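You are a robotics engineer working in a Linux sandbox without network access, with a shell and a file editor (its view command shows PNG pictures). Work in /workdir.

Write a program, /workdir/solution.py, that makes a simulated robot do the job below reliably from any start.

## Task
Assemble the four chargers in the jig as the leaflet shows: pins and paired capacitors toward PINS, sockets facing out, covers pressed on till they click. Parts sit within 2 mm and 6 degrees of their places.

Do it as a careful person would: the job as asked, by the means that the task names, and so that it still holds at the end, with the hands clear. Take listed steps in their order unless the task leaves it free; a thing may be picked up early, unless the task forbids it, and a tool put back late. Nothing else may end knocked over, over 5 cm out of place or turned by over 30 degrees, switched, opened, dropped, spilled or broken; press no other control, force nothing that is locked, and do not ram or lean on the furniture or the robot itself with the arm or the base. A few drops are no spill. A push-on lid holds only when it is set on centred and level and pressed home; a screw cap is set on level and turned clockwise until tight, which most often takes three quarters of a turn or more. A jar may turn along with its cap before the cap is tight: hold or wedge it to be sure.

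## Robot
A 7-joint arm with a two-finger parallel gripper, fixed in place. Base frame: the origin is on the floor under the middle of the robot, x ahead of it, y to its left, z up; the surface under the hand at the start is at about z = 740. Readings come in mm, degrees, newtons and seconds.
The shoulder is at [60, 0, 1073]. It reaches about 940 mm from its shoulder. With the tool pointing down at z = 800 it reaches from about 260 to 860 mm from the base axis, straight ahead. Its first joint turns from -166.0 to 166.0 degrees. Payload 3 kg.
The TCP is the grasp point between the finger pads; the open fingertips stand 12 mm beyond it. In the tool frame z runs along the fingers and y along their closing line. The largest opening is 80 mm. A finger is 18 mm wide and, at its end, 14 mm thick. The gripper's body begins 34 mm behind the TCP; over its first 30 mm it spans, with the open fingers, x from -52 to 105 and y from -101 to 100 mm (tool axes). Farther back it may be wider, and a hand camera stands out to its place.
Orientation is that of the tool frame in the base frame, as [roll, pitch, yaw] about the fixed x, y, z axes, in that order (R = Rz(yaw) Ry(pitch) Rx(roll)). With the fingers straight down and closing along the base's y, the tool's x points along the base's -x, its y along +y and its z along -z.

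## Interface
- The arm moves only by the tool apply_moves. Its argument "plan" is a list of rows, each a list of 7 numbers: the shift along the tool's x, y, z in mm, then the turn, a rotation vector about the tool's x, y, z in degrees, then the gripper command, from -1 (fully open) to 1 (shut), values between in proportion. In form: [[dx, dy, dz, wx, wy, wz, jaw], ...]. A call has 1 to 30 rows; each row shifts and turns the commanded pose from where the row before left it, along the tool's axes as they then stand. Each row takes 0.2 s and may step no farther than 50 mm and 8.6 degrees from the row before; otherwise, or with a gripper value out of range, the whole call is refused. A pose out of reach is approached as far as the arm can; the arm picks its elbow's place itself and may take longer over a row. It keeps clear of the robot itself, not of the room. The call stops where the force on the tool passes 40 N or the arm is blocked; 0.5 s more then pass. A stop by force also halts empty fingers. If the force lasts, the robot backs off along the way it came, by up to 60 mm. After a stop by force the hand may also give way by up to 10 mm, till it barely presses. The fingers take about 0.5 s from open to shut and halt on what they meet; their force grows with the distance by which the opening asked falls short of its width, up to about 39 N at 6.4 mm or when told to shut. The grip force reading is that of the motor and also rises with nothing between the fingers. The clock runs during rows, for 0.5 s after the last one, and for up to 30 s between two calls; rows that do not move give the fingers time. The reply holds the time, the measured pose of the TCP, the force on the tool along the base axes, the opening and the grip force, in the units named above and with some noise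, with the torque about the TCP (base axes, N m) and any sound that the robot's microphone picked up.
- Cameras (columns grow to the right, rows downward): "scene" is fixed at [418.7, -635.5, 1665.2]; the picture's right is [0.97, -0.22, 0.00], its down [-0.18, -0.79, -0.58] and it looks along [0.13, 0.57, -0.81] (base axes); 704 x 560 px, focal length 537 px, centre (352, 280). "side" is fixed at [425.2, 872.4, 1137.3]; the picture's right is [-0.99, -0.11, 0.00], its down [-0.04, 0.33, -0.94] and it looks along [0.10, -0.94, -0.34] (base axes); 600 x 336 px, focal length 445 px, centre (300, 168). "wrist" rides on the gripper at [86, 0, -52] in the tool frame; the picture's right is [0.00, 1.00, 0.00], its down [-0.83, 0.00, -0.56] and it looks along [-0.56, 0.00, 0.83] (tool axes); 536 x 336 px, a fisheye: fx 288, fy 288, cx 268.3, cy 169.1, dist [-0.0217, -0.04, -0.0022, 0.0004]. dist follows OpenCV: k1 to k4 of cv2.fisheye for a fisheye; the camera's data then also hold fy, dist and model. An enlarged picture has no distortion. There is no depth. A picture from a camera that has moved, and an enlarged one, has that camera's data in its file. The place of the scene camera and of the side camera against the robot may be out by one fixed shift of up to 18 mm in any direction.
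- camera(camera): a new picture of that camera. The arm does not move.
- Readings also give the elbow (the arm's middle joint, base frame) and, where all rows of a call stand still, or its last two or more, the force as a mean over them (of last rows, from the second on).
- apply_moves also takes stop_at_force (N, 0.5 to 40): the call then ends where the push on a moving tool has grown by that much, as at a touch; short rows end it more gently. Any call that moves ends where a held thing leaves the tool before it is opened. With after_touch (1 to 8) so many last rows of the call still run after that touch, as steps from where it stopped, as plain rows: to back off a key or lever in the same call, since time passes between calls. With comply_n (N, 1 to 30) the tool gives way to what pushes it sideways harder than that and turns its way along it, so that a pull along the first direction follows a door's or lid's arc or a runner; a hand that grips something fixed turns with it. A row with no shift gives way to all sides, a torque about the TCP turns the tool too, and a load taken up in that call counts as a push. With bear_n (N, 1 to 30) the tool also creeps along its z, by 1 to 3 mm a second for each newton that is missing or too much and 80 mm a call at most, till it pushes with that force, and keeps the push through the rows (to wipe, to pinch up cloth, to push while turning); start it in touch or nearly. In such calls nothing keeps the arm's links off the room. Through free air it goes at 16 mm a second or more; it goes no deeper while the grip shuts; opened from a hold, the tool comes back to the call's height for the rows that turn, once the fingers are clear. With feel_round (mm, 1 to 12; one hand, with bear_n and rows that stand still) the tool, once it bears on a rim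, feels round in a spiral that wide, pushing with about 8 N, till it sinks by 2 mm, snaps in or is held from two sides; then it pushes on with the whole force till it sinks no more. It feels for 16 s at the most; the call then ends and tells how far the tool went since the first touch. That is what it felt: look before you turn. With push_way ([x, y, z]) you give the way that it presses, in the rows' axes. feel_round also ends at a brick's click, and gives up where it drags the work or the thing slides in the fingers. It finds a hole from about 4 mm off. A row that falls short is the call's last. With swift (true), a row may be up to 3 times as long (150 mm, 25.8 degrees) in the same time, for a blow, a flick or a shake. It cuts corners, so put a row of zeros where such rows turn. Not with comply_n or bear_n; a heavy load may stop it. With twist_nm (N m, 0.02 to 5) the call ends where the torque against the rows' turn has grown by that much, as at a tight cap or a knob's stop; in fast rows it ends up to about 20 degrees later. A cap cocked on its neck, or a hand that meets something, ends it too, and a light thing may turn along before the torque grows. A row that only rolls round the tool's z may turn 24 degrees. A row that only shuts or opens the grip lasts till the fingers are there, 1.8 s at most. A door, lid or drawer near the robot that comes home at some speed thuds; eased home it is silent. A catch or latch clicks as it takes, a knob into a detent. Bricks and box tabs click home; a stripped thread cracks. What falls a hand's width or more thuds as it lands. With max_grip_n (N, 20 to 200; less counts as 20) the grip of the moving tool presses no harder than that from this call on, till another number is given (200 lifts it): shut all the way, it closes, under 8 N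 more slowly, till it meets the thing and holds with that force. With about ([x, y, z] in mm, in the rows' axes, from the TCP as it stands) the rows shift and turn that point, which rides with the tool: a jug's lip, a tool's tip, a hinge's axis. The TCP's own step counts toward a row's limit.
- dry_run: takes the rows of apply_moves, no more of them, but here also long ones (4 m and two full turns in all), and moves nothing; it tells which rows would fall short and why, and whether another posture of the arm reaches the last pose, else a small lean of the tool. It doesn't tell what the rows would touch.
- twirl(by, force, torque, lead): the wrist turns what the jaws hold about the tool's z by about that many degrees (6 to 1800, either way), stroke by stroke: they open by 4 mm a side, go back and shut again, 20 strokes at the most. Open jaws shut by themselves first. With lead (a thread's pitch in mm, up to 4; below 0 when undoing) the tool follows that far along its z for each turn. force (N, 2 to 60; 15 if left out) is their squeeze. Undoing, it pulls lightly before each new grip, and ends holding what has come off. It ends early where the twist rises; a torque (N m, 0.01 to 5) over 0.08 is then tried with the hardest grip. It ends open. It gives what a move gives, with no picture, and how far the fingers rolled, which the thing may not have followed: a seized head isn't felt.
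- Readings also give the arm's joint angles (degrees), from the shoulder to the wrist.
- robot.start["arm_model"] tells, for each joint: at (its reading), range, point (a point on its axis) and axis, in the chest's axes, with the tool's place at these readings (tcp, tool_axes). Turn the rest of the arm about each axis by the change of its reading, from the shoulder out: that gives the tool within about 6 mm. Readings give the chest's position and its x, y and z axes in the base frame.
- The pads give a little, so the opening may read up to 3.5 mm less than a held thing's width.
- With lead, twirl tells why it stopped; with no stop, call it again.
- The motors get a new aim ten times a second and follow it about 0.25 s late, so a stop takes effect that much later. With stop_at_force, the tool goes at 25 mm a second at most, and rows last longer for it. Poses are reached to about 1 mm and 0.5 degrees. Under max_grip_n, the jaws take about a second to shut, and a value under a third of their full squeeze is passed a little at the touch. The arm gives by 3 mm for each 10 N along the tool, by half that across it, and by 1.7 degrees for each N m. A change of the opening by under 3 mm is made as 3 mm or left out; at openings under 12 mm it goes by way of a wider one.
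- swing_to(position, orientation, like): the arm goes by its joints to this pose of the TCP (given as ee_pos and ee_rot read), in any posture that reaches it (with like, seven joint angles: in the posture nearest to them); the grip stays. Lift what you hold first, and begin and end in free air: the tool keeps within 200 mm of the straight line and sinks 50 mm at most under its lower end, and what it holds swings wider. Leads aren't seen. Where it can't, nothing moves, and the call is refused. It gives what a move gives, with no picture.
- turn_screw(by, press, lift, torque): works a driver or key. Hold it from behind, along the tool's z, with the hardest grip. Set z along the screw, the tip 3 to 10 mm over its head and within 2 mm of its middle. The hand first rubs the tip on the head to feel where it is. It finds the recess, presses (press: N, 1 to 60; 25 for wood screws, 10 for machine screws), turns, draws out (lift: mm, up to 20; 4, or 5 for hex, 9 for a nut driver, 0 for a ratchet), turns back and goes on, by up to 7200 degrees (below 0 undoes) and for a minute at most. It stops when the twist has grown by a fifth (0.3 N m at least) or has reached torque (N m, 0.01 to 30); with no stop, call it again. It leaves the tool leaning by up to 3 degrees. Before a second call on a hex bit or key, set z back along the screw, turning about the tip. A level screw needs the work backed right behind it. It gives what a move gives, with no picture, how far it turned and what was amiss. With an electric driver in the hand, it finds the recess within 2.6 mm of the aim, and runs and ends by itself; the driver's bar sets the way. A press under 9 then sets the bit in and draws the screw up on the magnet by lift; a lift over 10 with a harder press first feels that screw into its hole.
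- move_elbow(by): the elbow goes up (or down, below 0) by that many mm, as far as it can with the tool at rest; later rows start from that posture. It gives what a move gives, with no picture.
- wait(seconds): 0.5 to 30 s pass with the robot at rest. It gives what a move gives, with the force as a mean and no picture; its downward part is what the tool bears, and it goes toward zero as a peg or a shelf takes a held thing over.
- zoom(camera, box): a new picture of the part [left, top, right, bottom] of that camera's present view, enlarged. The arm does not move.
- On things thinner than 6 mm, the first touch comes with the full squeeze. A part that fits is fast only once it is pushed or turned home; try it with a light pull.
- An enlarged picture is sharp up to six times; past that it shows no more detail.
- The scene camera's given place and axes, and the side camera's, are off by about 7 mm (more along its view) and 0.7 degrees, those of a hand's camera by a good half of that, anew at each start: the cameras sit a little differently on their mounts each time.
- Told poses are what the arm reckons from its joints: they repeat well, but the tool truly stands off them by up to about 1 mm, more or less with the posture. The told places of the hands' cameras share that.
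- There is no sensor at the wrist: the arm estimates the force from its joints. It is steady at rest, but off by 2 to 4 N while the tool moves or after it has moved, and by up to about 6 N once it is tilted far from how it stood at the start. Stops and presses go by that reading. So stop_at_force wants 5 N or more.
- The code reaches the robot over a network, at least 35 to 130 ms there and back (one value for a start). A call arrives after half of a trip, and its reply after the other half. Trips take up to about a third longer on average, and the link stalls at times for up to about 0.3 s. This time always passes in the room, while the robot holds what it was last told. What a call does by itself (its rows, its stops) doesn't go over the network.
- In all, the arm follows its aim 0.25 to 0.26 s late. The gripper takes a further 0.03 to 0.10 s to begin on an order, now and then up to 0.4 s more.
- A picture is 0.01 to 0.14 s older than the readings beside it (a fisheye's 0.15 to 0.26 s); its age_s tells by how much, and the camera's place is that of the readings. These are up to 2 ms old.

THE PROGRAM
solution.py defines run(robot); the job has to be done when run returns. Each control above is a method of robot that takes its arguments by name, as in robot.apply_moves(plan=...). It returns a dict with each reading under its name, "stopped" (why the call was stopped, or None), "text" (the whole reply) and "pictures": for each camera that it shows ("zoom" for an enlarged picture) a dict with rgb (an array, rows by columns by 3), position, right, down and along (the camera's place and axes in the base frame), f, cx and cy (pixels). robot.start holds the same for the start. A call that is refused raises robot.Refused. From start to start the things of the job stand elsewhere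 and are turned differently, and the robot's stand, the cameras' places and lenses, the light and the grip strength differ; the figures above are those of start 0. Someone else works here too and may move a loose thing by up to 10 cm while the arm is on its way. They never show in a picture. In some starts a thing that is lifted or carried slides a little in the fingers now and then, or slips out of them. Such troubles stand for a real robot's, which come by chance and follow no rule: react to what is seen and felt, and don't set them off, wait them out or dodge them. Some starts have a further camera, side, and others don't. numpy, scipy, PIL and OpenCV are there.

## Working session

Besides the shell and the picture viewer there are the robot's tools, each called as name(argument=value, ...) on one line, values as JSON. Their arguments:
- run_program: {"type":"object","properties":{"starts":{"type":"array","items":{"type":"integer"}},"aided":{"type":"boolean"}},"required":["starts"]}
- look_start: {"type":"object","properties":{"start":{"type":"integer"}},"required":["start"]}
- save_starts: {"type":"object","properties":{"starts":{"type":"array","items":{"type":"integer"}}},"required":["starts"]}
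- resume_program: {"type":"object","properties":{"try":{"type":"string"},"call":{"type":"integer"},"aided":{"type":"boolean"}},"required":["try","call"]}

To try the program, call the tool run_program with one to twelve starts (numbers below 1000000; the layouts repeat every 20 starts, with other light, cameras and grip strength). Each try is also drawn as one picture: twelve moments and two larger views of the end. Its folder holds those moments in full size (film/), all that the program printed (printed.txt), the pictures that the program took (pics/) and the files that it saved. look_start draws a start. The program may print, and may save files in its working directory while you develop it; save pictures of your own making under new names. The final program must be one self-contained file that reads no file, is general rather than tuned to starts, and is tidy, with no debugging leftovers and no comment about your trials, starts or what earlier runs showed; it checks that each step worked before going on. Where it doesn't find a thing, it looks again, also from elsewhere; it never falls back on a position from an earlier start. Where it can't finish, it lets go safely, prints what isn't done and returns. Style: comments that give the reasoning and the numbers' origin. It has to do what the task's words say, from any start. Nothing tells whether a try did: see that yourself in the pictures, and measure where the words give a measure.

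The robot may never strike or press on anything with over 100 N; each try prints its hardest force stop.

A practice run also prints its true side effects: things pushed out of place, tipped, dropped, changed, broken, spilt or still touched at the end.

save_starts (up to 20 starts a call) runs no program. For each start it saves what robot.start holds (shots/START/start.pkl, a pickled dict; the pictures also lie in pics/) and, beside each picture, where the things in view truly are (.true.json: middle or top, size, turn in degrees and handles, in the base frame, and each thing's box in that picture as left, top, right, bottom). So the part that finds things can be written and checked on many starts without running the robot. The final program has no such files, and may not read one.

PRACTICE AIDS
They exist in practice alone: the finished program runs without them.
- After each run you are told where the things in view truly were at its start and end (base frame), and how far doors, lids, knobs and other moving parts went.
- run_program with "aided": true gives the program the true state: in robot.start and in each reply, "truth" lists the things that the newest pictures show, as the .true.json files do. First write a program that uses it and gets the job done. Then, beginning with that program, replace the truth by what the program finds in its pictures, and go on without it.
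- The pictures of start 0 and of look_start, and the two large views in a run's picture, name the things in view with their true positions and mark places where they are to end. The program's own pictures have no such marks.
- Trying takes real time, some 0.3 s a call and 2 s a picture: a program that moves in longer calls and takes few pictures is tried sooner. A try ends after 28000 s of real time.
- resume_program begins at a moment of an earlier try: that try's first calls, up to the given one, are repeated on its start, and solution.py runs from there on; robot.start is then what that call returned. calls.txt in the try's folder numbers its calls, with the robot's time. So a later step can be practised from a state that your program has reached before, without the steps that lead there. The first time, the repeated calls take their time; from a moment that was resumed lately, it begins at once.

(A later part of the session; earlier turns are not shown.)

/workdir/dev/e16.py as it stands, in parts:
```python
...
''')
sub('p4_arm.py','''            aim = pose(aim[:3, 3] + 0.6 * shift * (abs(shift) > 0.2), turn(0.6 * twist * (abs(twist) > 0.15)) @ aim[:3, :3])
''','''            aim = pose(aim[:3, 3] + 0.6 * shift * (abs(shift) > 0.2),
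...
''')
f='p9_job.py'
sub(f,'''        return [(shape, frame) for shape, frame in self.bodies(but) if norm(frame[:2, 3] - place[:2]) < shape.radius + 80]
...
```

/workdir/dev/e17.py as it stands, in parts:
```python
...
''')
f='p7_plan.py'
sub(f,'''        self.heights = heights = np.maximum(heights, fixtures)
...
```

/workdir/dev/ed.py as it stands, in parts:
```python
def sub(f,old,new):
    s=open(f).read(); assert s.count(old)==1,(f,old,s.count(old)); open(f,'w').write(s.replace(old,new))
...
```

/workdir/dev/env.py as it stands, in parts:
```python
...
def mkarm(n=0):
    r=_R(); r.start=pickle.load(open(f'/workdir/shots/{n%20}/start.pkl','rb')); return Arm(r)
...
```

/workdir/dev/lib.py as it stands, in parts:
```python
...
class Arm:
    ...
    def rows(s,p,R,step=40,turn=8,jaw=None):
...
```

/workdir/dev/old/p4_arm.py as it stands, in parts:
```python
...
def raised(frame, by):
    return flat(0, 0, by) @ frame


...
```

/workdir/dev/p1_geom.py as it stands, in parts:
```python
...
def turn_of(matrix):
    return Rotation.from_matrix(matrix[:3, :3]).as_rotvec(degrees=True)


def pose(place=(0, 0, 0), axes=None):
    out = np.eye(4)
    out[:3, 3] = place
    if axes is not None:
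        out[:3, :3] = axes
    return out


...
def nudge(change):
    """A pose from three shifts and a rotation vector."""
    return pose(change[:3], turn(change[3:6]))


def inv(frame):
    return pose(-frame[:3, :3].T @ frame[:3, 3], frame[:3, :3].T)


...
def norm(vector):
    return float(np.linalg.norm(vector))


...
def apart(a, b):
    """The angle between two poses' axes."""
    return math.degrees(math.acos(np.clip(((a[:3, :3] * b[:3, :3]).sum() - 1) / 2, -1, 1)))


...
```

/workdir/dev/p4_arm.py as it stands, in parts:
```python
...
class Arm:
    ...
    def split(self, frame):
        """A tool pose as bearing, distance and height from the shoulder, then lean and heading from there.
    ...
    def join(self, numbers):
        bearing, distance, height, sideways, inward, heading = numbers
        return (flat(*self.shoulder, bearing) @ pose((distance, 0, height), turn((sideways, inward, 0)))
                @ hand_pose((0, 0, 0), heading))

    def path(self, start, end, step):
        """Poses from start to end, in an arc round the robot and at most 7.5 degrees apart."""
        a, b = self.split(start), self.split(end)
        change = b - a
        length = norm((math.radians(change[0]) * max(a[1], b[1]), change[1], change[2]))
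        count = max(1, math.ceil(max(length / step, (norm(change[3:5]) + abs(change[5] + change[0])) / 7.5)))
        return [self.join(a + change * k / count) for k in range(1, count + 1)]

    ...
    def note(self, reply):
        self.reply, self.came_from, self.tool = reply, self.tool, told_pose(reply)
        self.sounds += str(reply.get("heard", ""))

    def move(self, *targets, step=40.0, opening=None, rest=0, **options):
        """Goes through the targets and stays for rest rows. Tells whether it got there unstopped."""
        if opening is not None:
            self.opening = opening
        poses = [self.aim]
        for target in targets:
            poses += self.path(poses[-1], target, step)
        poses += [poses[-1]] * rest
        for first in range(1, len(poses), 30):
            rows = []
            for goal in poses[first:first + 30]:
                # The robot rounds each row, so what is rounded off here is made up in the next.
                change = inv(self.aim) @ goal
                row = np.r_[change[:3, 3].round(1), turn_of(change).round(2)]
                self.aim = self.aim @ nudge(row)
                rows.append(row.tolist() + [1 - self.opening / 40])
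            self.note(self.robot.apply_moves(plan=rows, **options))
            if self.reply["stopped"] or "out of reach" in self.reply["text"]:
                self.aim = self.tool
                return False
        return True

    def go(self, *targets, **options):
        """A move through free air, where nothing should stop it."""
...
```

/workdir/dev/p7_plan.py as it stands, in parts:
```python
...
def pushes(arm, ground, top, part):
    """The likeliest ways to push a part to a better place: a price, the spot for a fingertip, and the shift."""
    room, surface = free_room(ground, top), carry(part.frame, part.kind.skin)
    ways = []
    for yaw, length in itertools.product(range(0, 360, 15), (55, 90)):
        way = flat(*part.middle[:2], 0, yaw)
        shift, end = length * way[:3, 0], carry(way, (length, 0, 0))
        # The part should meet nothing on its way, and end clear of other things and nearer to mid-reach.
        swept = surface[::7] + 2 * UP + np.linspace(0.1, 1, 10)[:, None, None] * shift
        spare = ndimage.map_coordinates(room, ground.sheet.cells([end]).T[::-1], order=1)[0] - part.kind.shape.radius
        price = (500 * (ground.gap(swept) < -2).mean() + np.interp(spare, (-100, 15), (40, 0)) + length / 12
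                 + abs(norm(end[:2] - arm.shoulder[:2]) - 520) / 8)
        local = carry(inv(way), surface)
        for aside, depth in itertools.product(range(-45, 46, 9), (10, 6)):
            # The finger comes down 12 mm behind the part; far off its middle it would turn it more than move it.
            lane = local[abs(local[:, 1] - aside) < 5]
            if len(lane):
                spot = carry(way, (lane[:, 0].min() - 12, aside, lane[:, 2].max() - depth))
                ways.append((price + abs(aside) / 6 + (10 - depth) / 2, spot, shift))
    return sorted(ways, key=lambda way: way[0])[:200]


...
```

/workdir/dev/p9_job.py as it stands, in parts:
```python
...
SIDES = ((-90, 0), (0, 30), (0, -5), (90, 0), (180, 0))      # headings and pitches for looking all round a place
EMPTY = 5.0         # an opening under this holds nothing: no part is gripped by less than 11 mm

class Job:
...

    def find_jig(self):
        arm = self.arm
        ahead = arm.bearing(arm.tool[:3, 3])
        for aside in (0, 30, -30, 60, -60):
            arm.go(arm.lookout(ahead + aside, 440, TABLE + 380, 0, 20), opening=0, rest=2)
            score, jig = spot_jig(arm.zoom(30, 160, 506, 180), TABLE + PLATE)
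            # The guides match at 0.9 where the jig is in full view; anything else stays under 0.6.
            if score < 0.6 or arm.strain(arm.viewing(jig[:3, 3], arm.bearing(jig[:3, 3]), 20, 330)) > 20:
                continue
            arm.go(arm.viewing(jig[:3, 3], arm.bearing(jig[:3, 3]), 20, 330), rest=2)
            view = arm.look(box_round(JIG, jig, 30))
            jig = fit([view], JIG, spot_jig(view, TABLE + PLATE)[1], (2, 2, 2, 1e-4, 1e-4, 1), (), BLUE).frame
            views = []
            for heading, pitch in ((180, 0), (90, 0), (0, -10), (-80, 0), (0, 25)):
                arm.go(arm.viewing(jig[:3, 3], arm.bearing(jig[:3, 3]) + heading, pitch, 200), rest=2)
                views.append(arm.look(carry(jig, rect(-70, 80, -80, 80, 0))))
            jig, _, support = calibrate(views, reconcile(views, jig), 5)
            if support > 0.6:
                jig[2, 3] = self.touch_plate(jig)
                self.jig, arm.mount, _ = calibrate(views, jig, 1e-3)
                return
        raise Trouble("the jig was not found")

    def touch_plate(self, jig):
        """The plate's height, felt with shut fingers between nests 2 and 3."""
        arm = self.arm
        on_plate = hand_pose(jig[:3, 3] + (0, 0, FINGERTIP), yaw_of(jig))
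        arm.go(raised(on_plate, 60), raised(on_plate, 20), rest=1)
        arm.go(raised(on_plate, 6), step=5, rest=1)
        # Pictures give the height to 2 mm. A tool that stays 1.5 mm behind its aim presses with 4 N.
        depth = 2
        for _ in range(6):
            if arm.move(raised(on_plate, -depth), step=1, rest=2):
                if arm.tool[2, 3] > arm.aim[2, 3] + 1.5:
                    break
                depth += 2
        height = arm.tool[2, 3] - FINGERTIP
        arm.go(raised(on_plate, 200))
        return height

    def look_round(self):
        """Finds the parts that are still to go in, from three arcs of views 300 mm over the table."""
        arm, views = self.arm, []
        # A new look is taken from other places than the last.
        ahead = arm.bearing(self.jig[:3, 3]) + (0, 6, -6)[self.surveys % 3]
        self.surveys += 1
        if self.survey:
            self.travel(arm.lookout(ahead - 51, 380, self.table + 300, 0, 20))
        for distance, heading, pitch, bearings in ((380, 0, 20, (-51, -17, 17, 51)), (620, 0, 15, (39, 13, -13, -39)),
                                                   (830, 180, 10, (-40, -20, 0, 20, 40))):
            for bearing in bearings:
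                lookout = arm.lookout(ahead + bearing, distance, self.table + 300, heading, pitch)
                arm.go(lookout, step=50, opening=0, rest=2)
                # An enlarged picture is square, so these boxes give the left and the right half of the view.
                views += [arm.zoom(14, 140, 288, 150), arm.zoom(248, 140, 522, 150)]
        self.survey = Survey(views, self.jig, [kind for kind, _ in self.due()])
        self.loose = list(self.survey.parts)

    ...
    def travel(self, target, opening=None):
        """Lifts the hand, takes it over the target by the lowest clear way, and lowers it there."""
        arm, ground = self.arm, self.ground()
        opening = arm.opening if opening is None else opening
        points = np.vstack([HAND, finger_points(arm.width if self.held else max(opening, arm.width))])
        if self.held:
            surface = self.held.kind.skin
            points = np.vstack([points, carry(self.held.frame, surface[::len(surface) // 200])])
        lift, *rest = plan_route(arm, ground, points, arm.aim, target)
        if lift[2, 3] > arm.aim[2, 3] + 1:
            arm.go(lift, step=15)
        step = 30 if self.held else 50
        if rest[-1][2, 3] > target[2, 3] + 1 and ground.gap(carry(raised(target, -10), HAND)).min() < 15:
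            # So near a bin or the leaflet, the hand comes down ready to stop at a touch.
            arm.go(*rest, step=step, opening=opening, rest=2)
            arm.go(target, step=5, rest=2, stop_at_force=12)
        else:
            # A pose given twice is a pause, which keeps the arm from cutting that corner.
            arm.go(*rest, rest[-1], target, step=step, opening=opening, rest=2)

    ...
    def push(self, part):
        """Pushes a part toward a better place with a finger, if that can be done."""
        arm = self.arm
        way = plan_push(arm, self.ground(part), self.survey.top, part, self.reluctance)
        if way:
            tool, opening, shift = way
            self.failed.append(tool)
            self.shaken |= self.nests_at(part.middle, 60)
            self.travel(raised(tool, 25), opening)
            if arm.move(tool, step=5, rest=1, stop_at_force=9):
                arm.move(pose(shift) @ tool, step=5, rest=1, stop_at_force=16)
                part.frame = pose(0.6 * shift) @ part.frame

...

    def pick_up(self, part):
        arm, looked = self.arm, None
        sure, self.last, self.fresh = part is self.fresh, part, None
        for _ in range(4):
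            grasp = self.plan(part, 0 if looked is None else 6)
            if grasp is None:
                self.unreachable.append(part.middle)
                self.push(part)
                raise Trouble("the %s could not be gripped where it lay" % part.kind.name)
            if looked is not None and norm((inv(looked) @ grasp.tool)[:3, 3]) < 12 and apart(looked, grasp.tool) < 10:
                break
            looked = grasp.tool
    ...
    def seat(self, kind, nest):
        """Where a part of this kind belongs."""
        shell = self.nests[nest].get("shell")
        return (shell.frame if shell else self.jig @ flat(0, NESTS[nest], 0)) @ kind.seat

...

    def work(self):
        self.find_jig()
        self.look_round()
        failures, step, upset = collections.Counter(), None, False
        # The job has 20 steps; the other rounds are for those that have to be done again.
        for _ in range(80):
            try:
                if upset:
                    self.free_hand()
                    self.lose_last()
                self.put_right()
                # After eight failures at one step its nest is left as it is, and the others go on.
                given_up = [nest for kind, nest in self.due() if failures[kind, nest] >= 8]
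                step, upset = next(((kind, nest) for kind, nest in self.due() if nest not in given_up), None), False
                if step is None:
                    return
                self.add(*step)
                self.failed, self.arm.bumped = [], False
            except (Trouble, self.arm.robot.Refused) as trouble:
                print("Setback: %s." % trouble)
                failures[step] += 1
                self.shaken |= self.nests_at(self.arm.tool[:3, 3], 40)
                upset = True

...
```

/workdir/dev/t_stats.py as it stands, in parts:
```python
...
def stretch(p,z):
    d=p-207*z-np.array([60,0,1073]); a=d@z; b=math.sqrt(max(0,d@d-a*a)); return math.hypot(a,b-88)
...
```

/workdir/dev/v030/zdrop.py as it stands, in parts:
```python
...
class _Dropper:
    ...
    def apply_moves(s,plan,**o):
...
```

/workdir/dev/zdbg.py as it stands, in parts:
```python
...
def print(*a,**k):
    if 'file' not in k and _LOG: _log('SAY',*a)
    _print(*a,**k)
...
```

View /workdir/pics/a.png

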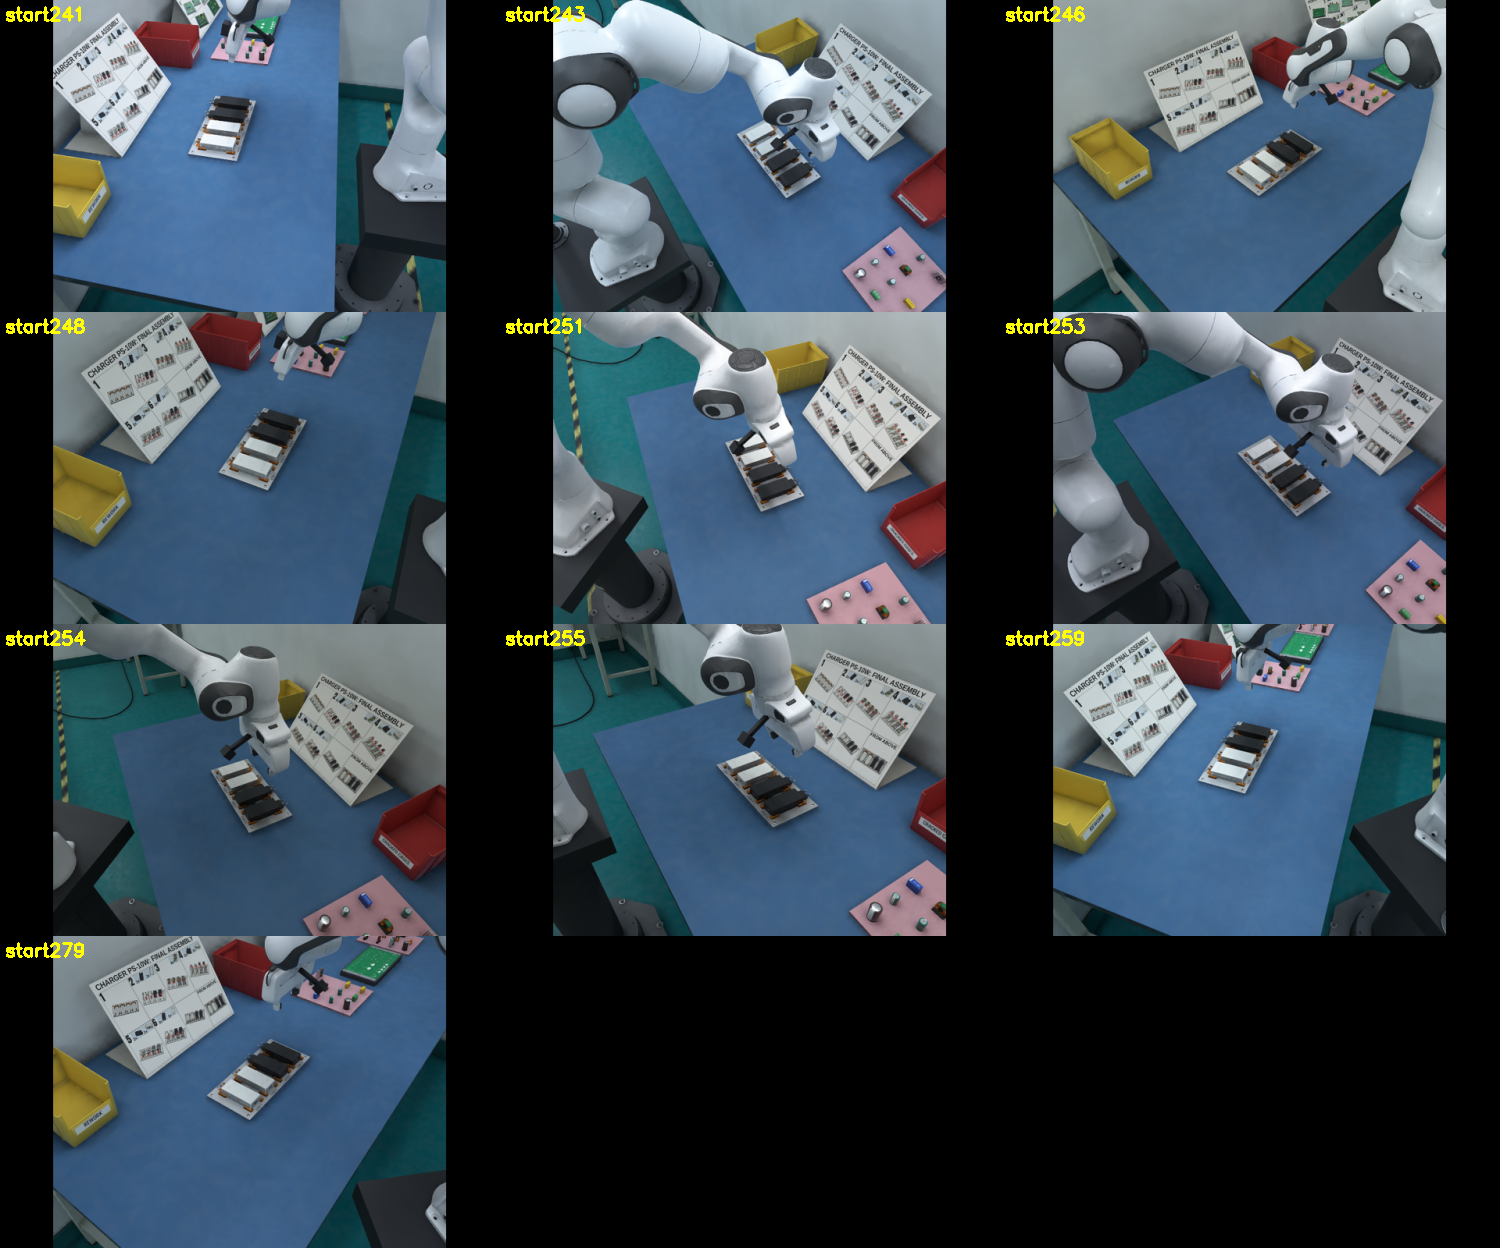

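```bash
cd /workdir/runs; head -8 039_start243/log.txt | cut -c1-250; sed -n 17,26p 039_start243/calls.txt; grep -h "touch_plate" 03[0-9]*/log.txt | cut -c1-100 | awk '{print $6,$8,$9,$10,$11,$12,$13,$14,$15,$16,$17}' | head -70; grep -h "find_jig" 039*/log.txt
```

```text
[8 17]    fit 1 find_jig_jig 0.93 | -0.9 0.2 6.2 0.0 0.0 0.2
[21 46]   ! stopped in row 8: the force on the tool passed its limit at 40 N (the readings are from af   0.0 [599.  30. 762.]
[21 48]     mv touch_plate z 762.0 err [0. 0. 0.] 0.0 F [-0.3, -2.1, -0.2] 0.0
[22 50]     mv touch_plate z 761.9 err [-0.3  0.   3. ] 0.1 F [-3.1, -2.2, 7.0] 0.0
[23 52] jig 599.5 30.5 749.9 -0.0 0.0 -0.0 mount -0.4 -1.3 6.8 -0.1 -0.1 0.2
[62 89] survey 20 of 20 []
[62 89] ==  white shell 1
[64 120]    fit 2 inspect 0.87 | 0.3 -0.2 -0.6 0.0 -0.0 0.1
17 40.1 s apply_moves
18 40.2 s zoom
19 44.5 s apply_moves
20 45.9 s apply_moves
21 48.0 s apply_moves
22 49.8 s apply_moves
23 51.6 s apply_moves
24 55.5 s apply_moves
25 55.6 s zoom
26 55.7 s zoom
762.4 [0.1 0.1 2.8] 0.2 F [-1.7, 0.0, 10.0] 0.0 
762.2 [0. 0.4 2.9] 0.1 F [-2.9, 0.0, 7.1] 0.0 
761.7 [0.4 0.2 2.6] 0.1 F [-1.7, -2.8, 7.5] 0.0 
762.6 [ 0.2 -0.7 3.4] 0.1 F [-4.3, 1.7, 9.0] 0.0
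762.1 [ 0.3 -0.2 3.5] 0.2 F [-1.1, -0.7, 9.0] 0.0
762.1 [-0.2 0.5 3.5] 0.1 F [-3.1, 1.6, 10.9] 0.0 
762.0 [0.1 0.1 3.1] 0.2 F [-3.6, 2.2, 8.3] 0.0 
763.0 [ 0. -0.2 2.4] 0.1 F [-2.3, 1.2, 6.1] 0.0
762.2 [0.2 0. 3. ] 0.1 F [1.7, -3.1, 8.0] 0.0
762.5 [0.4 0.3 3.7] 0.2 F [-3.0, -3.7, 10.4] 0.0 
761.2 [ 0.5 -0.3 2.6] 0.1 F [-1.7, 1.6, 5.8] 0.0
762.7 [ 0.5 -0.5 3.3] 0.0 F [-2.3, -2.1, 7.3] 0.0
762.1 [-0.5 -0.3 3.4] 0.1 F [-2.6, 0.6, 10.3] 0.0 
762.2 [ 0.3 -0.1 2.8] 0.0 F [-1.2, -1.3, 7.7] 0.0
762.5 [0.3 0.5 3.6] 0.2 F [-0.1, 2.3, 7.0] 0.0 
762.3 [ 0.2 -0.3 3.3] 0.3 F [-3.6, 0.0, 5.9] 0.0
762.2 [0.2 0.3 3.1] 0.2 F [-2.8, -0.4, 7.3] 0.0 
762.4 [ 0.1 -0.4 2.8] 0.1 F [-3.2, -3.0, 6.2] 0.0
762.7 [ 0.6 -0. 3.7] 0.2 F [-1.6, -2.3, 9.5] 0.0
762.5 [ 0.1 -0.4 3.1] 0.2 F [-3.8, 2.5, 8.1] 0.0
762.2 [-0.3 -0.8 1.9] 0.2 F [-0.8, 0.9, 6.8] 0.0 
762.3 [-0.3 -0.4 2.3] 0.0 F [-1.7, 0.3, 8.2] 0.0 
762.4 [ 0.7 -0.3 3.1] 0.1 F [-2.2, -2.5, 7.5] 0.0
762.2 [-0.2 0.5 2.7] 0.0 F [-1.3, 1.3, 6.4] 0.0 
761.6 [ 0.1 -0.7 3.4] 0.2 F [-2.3, 1.5, 9.7] 0.0
762.4 [ 0.6 -0.4 2.9] 0.2 F [-3.5, -0.7, 8.3] 0.0
762.7 [-0.2 -0.2 2.6] 0.1 F [-1.9, -2.1, 5.8] 0.0 
761.3 [0.5 0.1 2.8] 0.2 F [-1.0, 3.0, 6.0] 0.0 
762.3 [-0.1 -0. 3.2] 0.2 F [-2.9, 1.3, 9.0] 0.0 
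762.4 [-0.5 0.1 3.6] 0.1 F [-4.0, 1.5, 8.8] 0.0 
762.3 [-0.1 -0.4 2.9] 0.2 F [-3.0, 0.2, 9.7] 0.0 
762.0 [0. 0. 0.] 0.0 F [-0.3, -2.1, -0.2] 0.0 
761.9 [-0.3 0. 3. ] 0.1 F [-3.1, -2.2, 7.0] 0.0
761.9 [ 0.6 -0.6 2.7] 0.1 F [-4.1, -1.0, 8.8] 0.0
762.1 [0.5 0.3 3.5] 0.2 F [-2.0, 1.6, 6.5] 0.0 
762.4 [-0. -0. 3.3] 0.1 F [-0.7, 2.2, 8.6] 0.0 
762.1 [0.4 0.1 3.4] 0.2 F [-3.5, 0.8, 8.9] 0.0 
761.8 [0.3 0.5 2.5] 0.1 F [-1.6, -2.8, 9.7] 0.0 
762.1 [-0.1 -1. 3.2] 0.1 F [0.1, -0.2, 9.0] 0.0 
761.7 [-0.4 0.6 3.9] 0.1 F [-2.2, -1.8, 9.3] 0.0 
761.8 [0.4 0. 3.1] 0.1 F [-3.1, -0.8, 6.0] 0.0 
[4 7]    fit 1 find_jig_jig 0.93 | 0.7 -0.0 -1.1 -0.0 0.0 0.0
[8 17]    fit 1 find_jig_jig 0.93 | -0.9 0.2 6.2 0.0 0.0 0.2
[4 5]    fit 1 find_jig_jig 0.93 | -0.6 -0.8 1.1 0.0 -0.0 -0.1
[4 5]    fit 1 find_jig_jig 0.93 | 3.9 -1.3 -6.3 0.0 0.0 0.3
[8 15]    fit 1 find_jig_jig 0.94 | 0.6 -0.0 -2.8 -0.0 -0.0 -0.9
[4 6]    fit 1 find_jig_jig 0.94 | 0.4 1.2 1.8 0.0 -0.0 0.2
[4 6]    fit 1 find_jig_jig 0.93 | 1.2 0.1 0.8 0.0 0.0 0.8
[4 5]    fit 1 find_jig_jig 0.92 | -0.2 0.6 -2.3 -0.0 0.0 -0.0
[4 6]    fit 1 find_jig_jig 0.93 | 2.3 -0.3 -5.1 0.0 -0.0 0.3
[4 6]    fit 1 find_jig_jig 0.93 | 2.3 -1.3 -6.6 0.0 0.0 -0.9
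```

```bash
cd /workdir/runs; for s in 246 248 251 255 279; do echo "## $s"; grep -B12 -A14 JAMMED 039_start$s/log.txt | grep -v "align_jig" | cut -c1-120; done | head -130
```

```text
## 246
[517 827]  grip [ 775. -353.  746.] price 2 at [ 2.  0. 19.] line 0 pitch -12 roll -0 w 46
[519 830]    steered [ 0.39 -0.11 -0.95] [-0.18 -0.12 -0.11]
[522 834]   picked w 45.6
[525 840]    fit 161 line_up_hold 0.84 | -1.0 -0.7 0.9 -0.0 0.2 0.2
[525 840]    fit 163 line_up 0.82 | 0.8 0.4 -0.0 0.0 -0.0 0.0
[527 842]    fit 164 line_up_hold 0.74 | 0.5 -0.3 0.5 -0.3 -1.5 -0.6
[527 842]    fit 166 line_up 0.82 | 0.2 0.0 -0.1 0.0 -0.0 -0.1
[531 846]    steered [ 0.19  0.04 -0.4 ] [-0.28 -0.06  0.13]
[532 848]     mv lower z 787.4 err [0.7 0.  0.7] 0.3 F [0.3, 0.7, 2.0] 45.6
[533 849]     mv lower z 785.9 err [ 0.6 -0.3  1.6] 0.4 F [0.1, 0.5, 5.2] 45.6
[533 849]  JAMMED [ 0.6 -0.4  8.8]
[536 853]    fit 167 line_up_hold 0.84 | -0.4 0.2 -0.9 0.1 0.3 0.4
[536 853]    fit 169 line_up 0.84 | -0.0 0.0 0.0 0.0 -0.0 0.2
[538 854]    fit 170 line_up_hold 0.84 | 0.2 -0.2 -0.0 0.0 -0.0 0.0
[538 854]    fit 172 line_up 0.82 | 0.0 -0.0 -0.1 0.0 -0.0 -0.1
[542 859]    steered [-0.11 -0.1   0.14] [ 0.02  0.11 -0.11]
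[543 860]     mv lower z 787.2 err [ 0.1  0.2 -0.2] 0.4 F [-0.1, -0.6, 2.5] 45.6
[544 862]     mv lower z 784.4 err [ 0.3  0.2 -0.5] 0.2 F [-0.8, -1.2, 2.0] 45.6
[545 863]     mv lower z 780.0 err [ 0.1  0.2 -0.1] 0.2 F [-0.8, -0.8, 3.2] 45.6
[545 863]  lowered [-0.  -0.1  2. ]
[546 863]   ! None snap  45.6 [ 603. -177.  779.]
[546 866]     mv press z 778.6 err [-0.2  0.1 11. ] 0.3 F [-8.7, 2.1, 25.7] 45.6
[552 874] SAY Nest 1: assembled.
## 248
[220 344]    fit 57 inspect 0.70 | 1.0 0.5 -0.5 -0.0 -0.0 0.0
[220 344]  grip [ 672. -503.  750.] price 2 at [-9. -3. 25.] line 0 pitch -8 roll 0 w 18
[222 347]    steered [0.25 0.05 0.23] [ 0.12 -0.08  0.23]
[225 351]   picked w 17.2
[229 361]    fit 58 line_up_hold 0.63 | -0.9 0.4 1.0 0.0 -0.0 0.9
[229 361]    fit 60 line_up 0.81 | 0.2 -0.2 -0.1 0.0 0.0 -0.0
[231 363]    fit 61 line_up_hold 0.64 | 1.0 -0.4 0.1 -0.2 -0.3 0.1
[231 363]    fit 63 line_up 0.77 | 0.2 -0.0 -0.3 -0.0 0.0 -0.0
[235 368]    steered [-0.03 -0.26  0.96] [-0.03  0.12 -0.07]
[236 369]     mv lower z 786.9 err [ 1.2 -0.4  3.3] 0.2 F [-0.1, -0.8, 6.7] 17.2
[236 369]  JAMMED [ 0.7 -0.2 10.3]
[239 374]    fit 64 line_up_hold 0.62 | -1.9 0.3 -0.8 -0.1 3.5 -0.3
[239 374]    fit 66 line_up 0.80 | -0.3 0.0 0.0 -0.0 -0.0 -0.0
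[241 376]    fit 67 line_up_hold 0.64 | 0.5 -0.2 0.5 -0.2 -0.6 0.1
[241 376]    fit 69 line_up 0.80 | 0.1 0.0 -0.2 -0.0 -0.0 -0.1
[245 380]    steered [ 0.03 -0.09  0.16] [-0.21  0.    0.25]
[246 382]     mv lower z 783.7 err [ 0.7 -0.4 -0.5] 0.2 F [0.5, -0.5, -0.5] 17.0
[247 383]     mv lower z 781.6 err [ 0.4 -0.3 -0. ] 0.2 F [0.6, -0.3, -0.3] 17.2
[248 385]     mv lower z 777.1 err [ 1.  -0.1  2. ] 0.3 F [-0.3, -1.1, 3.2] 17.2
[248 385]  lowered [0.7 0.1 0.8]
[252 389]    fit 71 shows_seated 0.71 | -1.3 -0.1 0.0 -0.0 -0.1 -0.2
[252 389] ==  flat pin block 1
## 251
[570 959]    steered [-0.04  0.6   0.45] [0.03 0.14 0.03]
[573 964]   picked w 45.4
[576 969]    fit 180 line_up_hold 0.84 | -0.6 0.1 0.2 0.1 -0.0 0.0
[576 969]    fit 182 line_up 0.78 | 0.8 0.9 0.0 -0.0 0.0 0.1
[578 971]    fit 183 line_up_hold 0.56 | -1.3 0.3 -3.6 -0.2 0.4 -1.1
[578 971]    fit 185 line_up 0.68 | 0.1 0.1 -0.0 0.0 -0.0 -0.0
[582 976]    steered [ 0.01  0.13 -0.31] [-0.07 -0.14  0.24]
[583 977]     mv lower z 792.9 err [-0.2  0.8  1.2] 0.2 F [1.4, -0.4, 2.5] 45.0
[584 978]     mv lower z 790.5 err [-0.1  0.9  1.3] 0.2 F [1.4, -1.5, 3.4] 45.0
[585 980]     mv lower z 788.7 err [-0.2  0.7  4.3] 0.2 F [0.4, 0.7, 8.5] 45.0
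[585 980]  JAMMED [0.  0.1 6.3]
[588 984]    fit 186 line_up_hold 0.85 | 0.4 -0.4 -1.9 0.1 3.9 1.1
[588 984]    fit 188 line_up 0.80 | -0.1 -0.1 -0.0 0.0 -0.0 0.2
[590 986]    fit 189 line_up_hold 0.80 | 0.1 0.6 0.2 0.2 -0.1 0.1
[590 986]    fit 191 line_up 0.77 | 0.2 0.1 -0.1 0.0 -0.0 -0.1
[594 990]    steered [0.15 0.29 0.01] [ 0.08 -0.15  0.01]
[595 992]     mv lower z 792.7 err [-0.6  0.7 -0.4] 0.2 F [2.0, -1.4, 0.1] 45.0
[596 993]     mv lower z 790.5 err [-0.3  0.6 -0.1] 0.2 F [2.8, -1.2, 0.2] 45.0
[597 994]     mv lower z 786.5 err [-0.4  0.5  0.6] 0.2 F [1.0, -1.0, 0.1] 45.0
[597 994]  lowered [-0.5 -0.1  2.3]
[598 994]   ! None snap  45.0 [ 334. -516.  785.]
[598 997]     mv press z 784.7 err [-0.4  0.3 11.3] 0.4 F [-1.9, 6.4, 23.8] 45.0
[604 1006] SAY Nest 1: assembled.
## 255
[538 889]    steered [ 0.17 -0.09 -0.42] [ 0.   -0.1   0.14]
[541 893]   picked w 45.3
[544 898]    fit 163 line_up_hold 0.83 | -0.5 0.1 0.3 0.0 0.3 -0.1
[544 898]    fit 165 line_up 0.82 | 0.9 0.1 0.0 0.0 0.0 0.3
[546 900]    fit 166 line_up_hold 0.84 | 0.1 0.1 0.2 -0.0 -0.1 0.0
[546 900]    fit 168 line_up 0.81 | 0.1 -0.0 -0.1 0.0 -0.0 -0.0
[550 904]    steered [0.35 0.36 0.46] [0.   0.12 0.06]
[551 906]     mv lower z 787.4 err [ 0.2 -0.3  0.4] 0.1 F [1.2, -0.4, 1.0] 45.3
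[552 907]     mv lower z 786.0 err [ 0.1 -0.3  1.5] 0.3 F [0.2, 0.0, 3.6] 45.3
[553 908]     mv lower z 782.6 err [-0.  -0.2  2.8] 0.5 F [1.5, -1.3, 6.6] 45.3
[553 908]  JAMMED [-0.2 -0.6  4.3]
[556 912]    fit 169 line_up_hold 0.73 | -0.4 0.0 0.7 -0.0 2.5 0.1
[556 912]    fit 171 line_up 0.80 | -0.3 -0.0 -0.0 0.0 -0.0 0.2
[558 914]    fit 172 line_up_hold 0.73 | -0.0 0.7 0.8 0.5 -0.6 1.0
[558 914]    fit 174 line_up 0.75 | 0.3 0.1 -0.1 0.0 -0.0 -0.0
[562 918]    steered [ 0.25 -0.11 -0.06] [-0.13 -0.19  0.07]
[563 920]     mv lower z 785.9 err [-0.2  0.3 -0.1] 0.3 F [1.9, 0.3, 1.0] 45.3
[564 921]     mv lower z 783.8 err [-0.2  0.1  0.3] 0.3 F [2.1, 0.9, 1.1] 45.3
[565 922]     mv lower z 780.3 err [0.3 0.3 1.7] 0.3 F [2.6, 0.9, 4.6] 45.3
[565 922]  lowered [0.1 0.3 3.3]
[566 922]   ! None snap  45.3 [ 603. -278.  778.]
[566 925]     mv press z 778.5 err [ 0.  -0.3 12.3] 0.7 F [-5.4, 4.8, 25.7] 45.3
[572 934] SAY Nest 1: assembled.
## 279
[212 364]    steered [ 0.14 -0.62  0.17] [-0.19  0.11  0.02]
[215 368]   picked w 17.2
[218 375]    fit 49 line_up_hold 0.63 | 3.4 0.4 1.3 -0.2 -1.7 0.3
[218 375]    fit 51 line_up 0.76 | -0.4 -0.4 0.0 0.0 -0.0 -0.1
[220 377]    fit 52 line_up_hold 0.63 | 0.2 -0.1 0.3 -0.3 -0.5 0.1
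[220 377]    fit 54 line_up 0.79 | -0.1 -0.0 -0.2 -0.0 -0.0 0.1
[224 381]    steered [0.03 0.67 0.79] [ 0.31 -0.27 -0.26]
[225 383]     mv lower z 783.0 err [0.8 1.  0.9] 0.3 F [1.1, 6.2, -1.3] 17.2
[226 384]     mv lower z 780.8 err [1.1 0.8 1.2] 0.3 F [1.8, 5.9, -0.6] 17.2
[227 386]     mv lower z 776.8 err [0.5 1.  3.7] 0.7 F [1.7, 3.5, 6.5] 17.2
[227 386]  JAMMED [0.4 0.9 1.7]
[231 390]    fit 55 line_up_hold 0.62 | 0.3 -0.1 -0.1 -0.2 0.0 0.2
[231 390]    fit 57 line_up 0.82 | 0.5 0.1 0.0 0.0 -0.0 0.0
[233 392]    fit 58 line_up_hold 0.65 | 0.2 -0.1 -0.0 -0.2 -0.1 0.1
[233 392]    fit 60 line_up 0.78 | 0.1 -0.0 -0.1 -0.0 -0.0 0.0
[237 397]    steered [0.1  0.05 0.82] [-0.1  -0.07 -0.27]
[238 398]     mv lower z 786.4 err [0.3 0.  3.5] 0.4 F [-0.3, 1.5, 8.5] 17.2
[239 398]   ! stopped in row 2: it sank and bears again, or is held from two sides; the commanded pose i   17.2 [566. 33
[239 401]     mv lower z 775.9 err [0. 0. 0.] 0.0 F [-0.2, 2.6, 0.0] 17.2
[239 401]  lowered [1.1 0.3 0.5]
[243 405]    fit 62 shows_seated 0.74 | -0.2 -0.5 -0.0 0.1 0.1 -0.4
[243 405] ==  board 4
```

```bash
cd /workdir/runs; grep -il "refus\|Giving up" */printed.txt; cat 02[5-9]*/printed.txt 03*/printed.txt | grep -v assembled | sed 's/white\|black//g; s/row [0-9]*/row N/' | cut -c1-110 | sort | uniq -c | sort -rn | head -40
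```

```text
005_start0/printed.txt
    132 Setback: the arm was stopped: DROP forced.
     23 Setback: the  cover could not be gripped where it lay.
     17 Setback: the arm was stopped: stopped in row N: the held thing left the tool; the commanded pose is now the me
     15 Nest 4: the arm was stopped: DROP forced.
     13 Setback: the  cover cannot be reached.
     11 Nest 1: the arm was stopped: DROP forced.
     10 Nest 3: the arm was stopped: DROP forced.
     10 Nest 2: the arm was stopped: DROP forced.
      8 Nest 2: the  socket block cannot be reached.
      7 Traceback (most recent call last):
      7 Nest 4: the  cover would not go in.
      7 Nest 2: the  shell is not where it was.
      7 Nest 1: the board does not sit in its place.
      7 Nest 1: the  socket block cannot be reached.
      7   File "<frozen runpy>", line 88, in _run_code
      7   File "<frozen runpy>", line 203, in _run_module_as_main
      6 SystemError: dev abort
      6 Nest 4: the fingers missed the board.
      6 Nest 4: not done, it lacks  cover.
      6     ~~~~~~~~^^^^^^^
      6     ~~~~~~~~^^
      6     self.add(*step)
      6     job.work()
      6     if before: before(self,*a,**k)
      6     if _GO[k,n]>ABORT: _log('SAY ABORT'); raise SystemError('dev abort')
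      6                ~~~~~~^^^^^^^^^^^^^
      6                                           ^^^^^^^^^^^^^^^^^^^^^^^^^^^^^^
      5 Setback: the  shell is not where it was.
      4 Setback: the arm was stopped: out of reach.
      4 Setback: the  socket block is not where it was.
      4 Setback: no good grip on the flat pin block was found.
      4 Nest 4: the arm was stopped: stopped in row N: the held thing left the tool; the commanded pose is now the mea
      4 Nest 3: the arm was stopped: stopped in row N: the held thing left the tool; the commanded pose is now the mea
      3 Setback: the board is not where it was.
      3 Setback: the  cover is not where it was.
      3 Nest 2: the fingers missed the board.
      3 Nest 1: the  shell is not where it was.
      3     def run(robot): _run(_Dropper(robot))
```

```bash
cd /workdir/dev; mkdir -p v039; cp p[1-9]_*.py v039/; cat > e18.py <<'E'
from ed import *
f='p4_arm.py'
sub(f,'''        """Poses from start to end, in an arc round the robot and at most 7.5 degrees apart."""
        a, b = self.split(start), self.split(end)
        change = b - a
        length = norm((math.radians(change[0]) * max(a[1], b[1]), change[1], change[2]))
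        count = max(1, math.ceil(max(length / step, (norm(change[3:5]) + abs(change[5] + change[0])) / 7.5)))
''','''        """Poses from start to end in an arc round the robot, 7.5 degrees apart at most; a row may turn by 8.6."""
        a, b = self.split(start), self.split(end)
        change = b - a
        sweep = abs(math.radians(change[0]))
        length = norm((sweep * max(a[1], b[1]), change[1], change[2]))
        # A lean swings round with the bearing, which turns the tool as well.
        turning = norm((norm(change[3:5]) + abs(change[5] + change[0]), sweep * max(norm(a[3:5]), norm(b[3:5]))))
        count = max(1, math.ceil(max(length / step, turning / 7.5)))
''')
sub(f,'''            rows = []
            for goal in poses[first:first + 30]:
                # The robot rounds each row, so what is rounded off here is made up in the next.
                change = inv(self.aim) @ goal
                row = np.r_[change[:3, 3].round(1), turn_of(change).round(2)]
                self.aim = self.aim @ nudge(row)
                rows.append(row.tolist() + [1 - self.opening / 40])
            self.note(self.robot.apply_moves(plan=rows, **options))
''','''            rows, aim = [], self.aim
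            for goal in poses[first:first + 30]:
                # The robot rounds each row, so what is rounded off here is made up in the next.
                change = inv(aim) @ goal
                row = np.r_[change[:3, 3].round(1), turn_of(change).round(2)]
                aim = aim @ nudge(row)
                rows.append(row.tolist() + [1 - self.opening / 40])
            self.note(self.robot.apply_moves(plan=rows, **options))
            self.aim = aim
''')
f='p9_job.py'
sub(f,'''EMPTY = 5.0 ''','''STRIDE = 49.0       # mm a row for the empty hand: the robot's limit of 50, less room for rounding
EMPTY = 5.0 ''')
sub(f,'''                arm.go(lookout, step=50, opening=0, rest=2)
''','''                # A picture is as good from wherever the arm has got to.
                with contextlib.suppress(Trouble):
                    arm.go(lookout, step=STRIDE, opening=0, rest=2)
''')
sub(f,"step = 30 if self.held else 50","step = 30 if self.held else STRIDE")
sub(f,'''        # Pictures give the height to 2 mm. A tool that stays 1.5 mm behind its aim presses with 4 N.
''','''        # Pictures give the height to 2 mm. A tool that stays 1.5 mm behind its aim presses with 4 N.
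        # Fingers and plate are both hard, so they meet at only 2.5 mm a second.
''')
sub(f,"arm.move(raised(on_plate, -depth), step=1, rest=2)","arm.move(raised(on_plate, -depth), step=0.5, rest=2)")
sub(f,'''            if arm.move(tool, step=5, rest=1, stop_at_force=9):
                arm.move(pose(shift) @ tool, step=5, rest=1, stop_at_force=16)
                part.frame''','''            # The force reading wanders by 4 N in motion, and by more at full stretch.
            if arm.move(tool, step=5, rest=1, stop_at_force=9):
                arm.move(pose(shift) @ tool, step=5, rest=1, stop_at_force=16)
                # A pushed part turns and lags behind, so this only tells where to search for it.
                part.frame''')
sub(f,'''    def pick_up(self, part):
        arm, looked = self.arm, None
''','''    def pick_up(self, part):
        """Hovers over the part, looks, and plans again till the grasp stays the same; then grips and lifts it."""
        arm, looked = self.arm, None
''')
sub(f,'''    def find_jig(self):
''','''    def find_jig(self):
        """Spots the jig by its orange guides, ahead or else to the sides, and measures it and the camera's seat."""
''')
sub(f,'''    def work(self):
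''','''    def work(self):
        """Takes the steps in order. After a setback it finds out how things stand, and goes on from there."""
''')
f='p7_plan.py'
sub(f,'''        # The part should meet nothing on its way, and end clear of other things and nearer to mid-reach.
''','''        # The part should meet nothing on its way, and end clear of other things and nearer to 520 mm
        # from the shoulder, the middle of the reach. It is pushed by about half its length, or nearly all.
''')
E
python3 e18.py; ./build.sh p[1-9]_*.py; python3 unused.py | grep -v __init__; python3 - <<'E'
import sys; sys.path.insert(0,'/workdir/dev')
from th import *
arm=mkarm(0); rng=np.random.default_rng(0); worst=[0,0]
def rp():
    return arm.join(np.array([rng.uniform(-90,90),rng.uniform(280,880),rng.uniform(-320,0),*rng.uniform(-1,1,2)*rng.choice([5,30,65]),rng.uniform(-110,200)]))
for _ in range(1500):
    a,b=rp(),rp()
    if rng.random()<.5: n=arm.split(a); n[0]+=rng.uniform(-40,40); n[5]-=rng.uniform(-40,40); b=arm.join(n)
    P=[a]+arm.path(a,b,49)
    worst=np.max([worst]+[[norm((p-q)[:3,3]),apart(p,q)] for p,q in zip(P,P[1:])],0)
print(worst)
E
```

```text
unused def run
[48.94  8.26]
```

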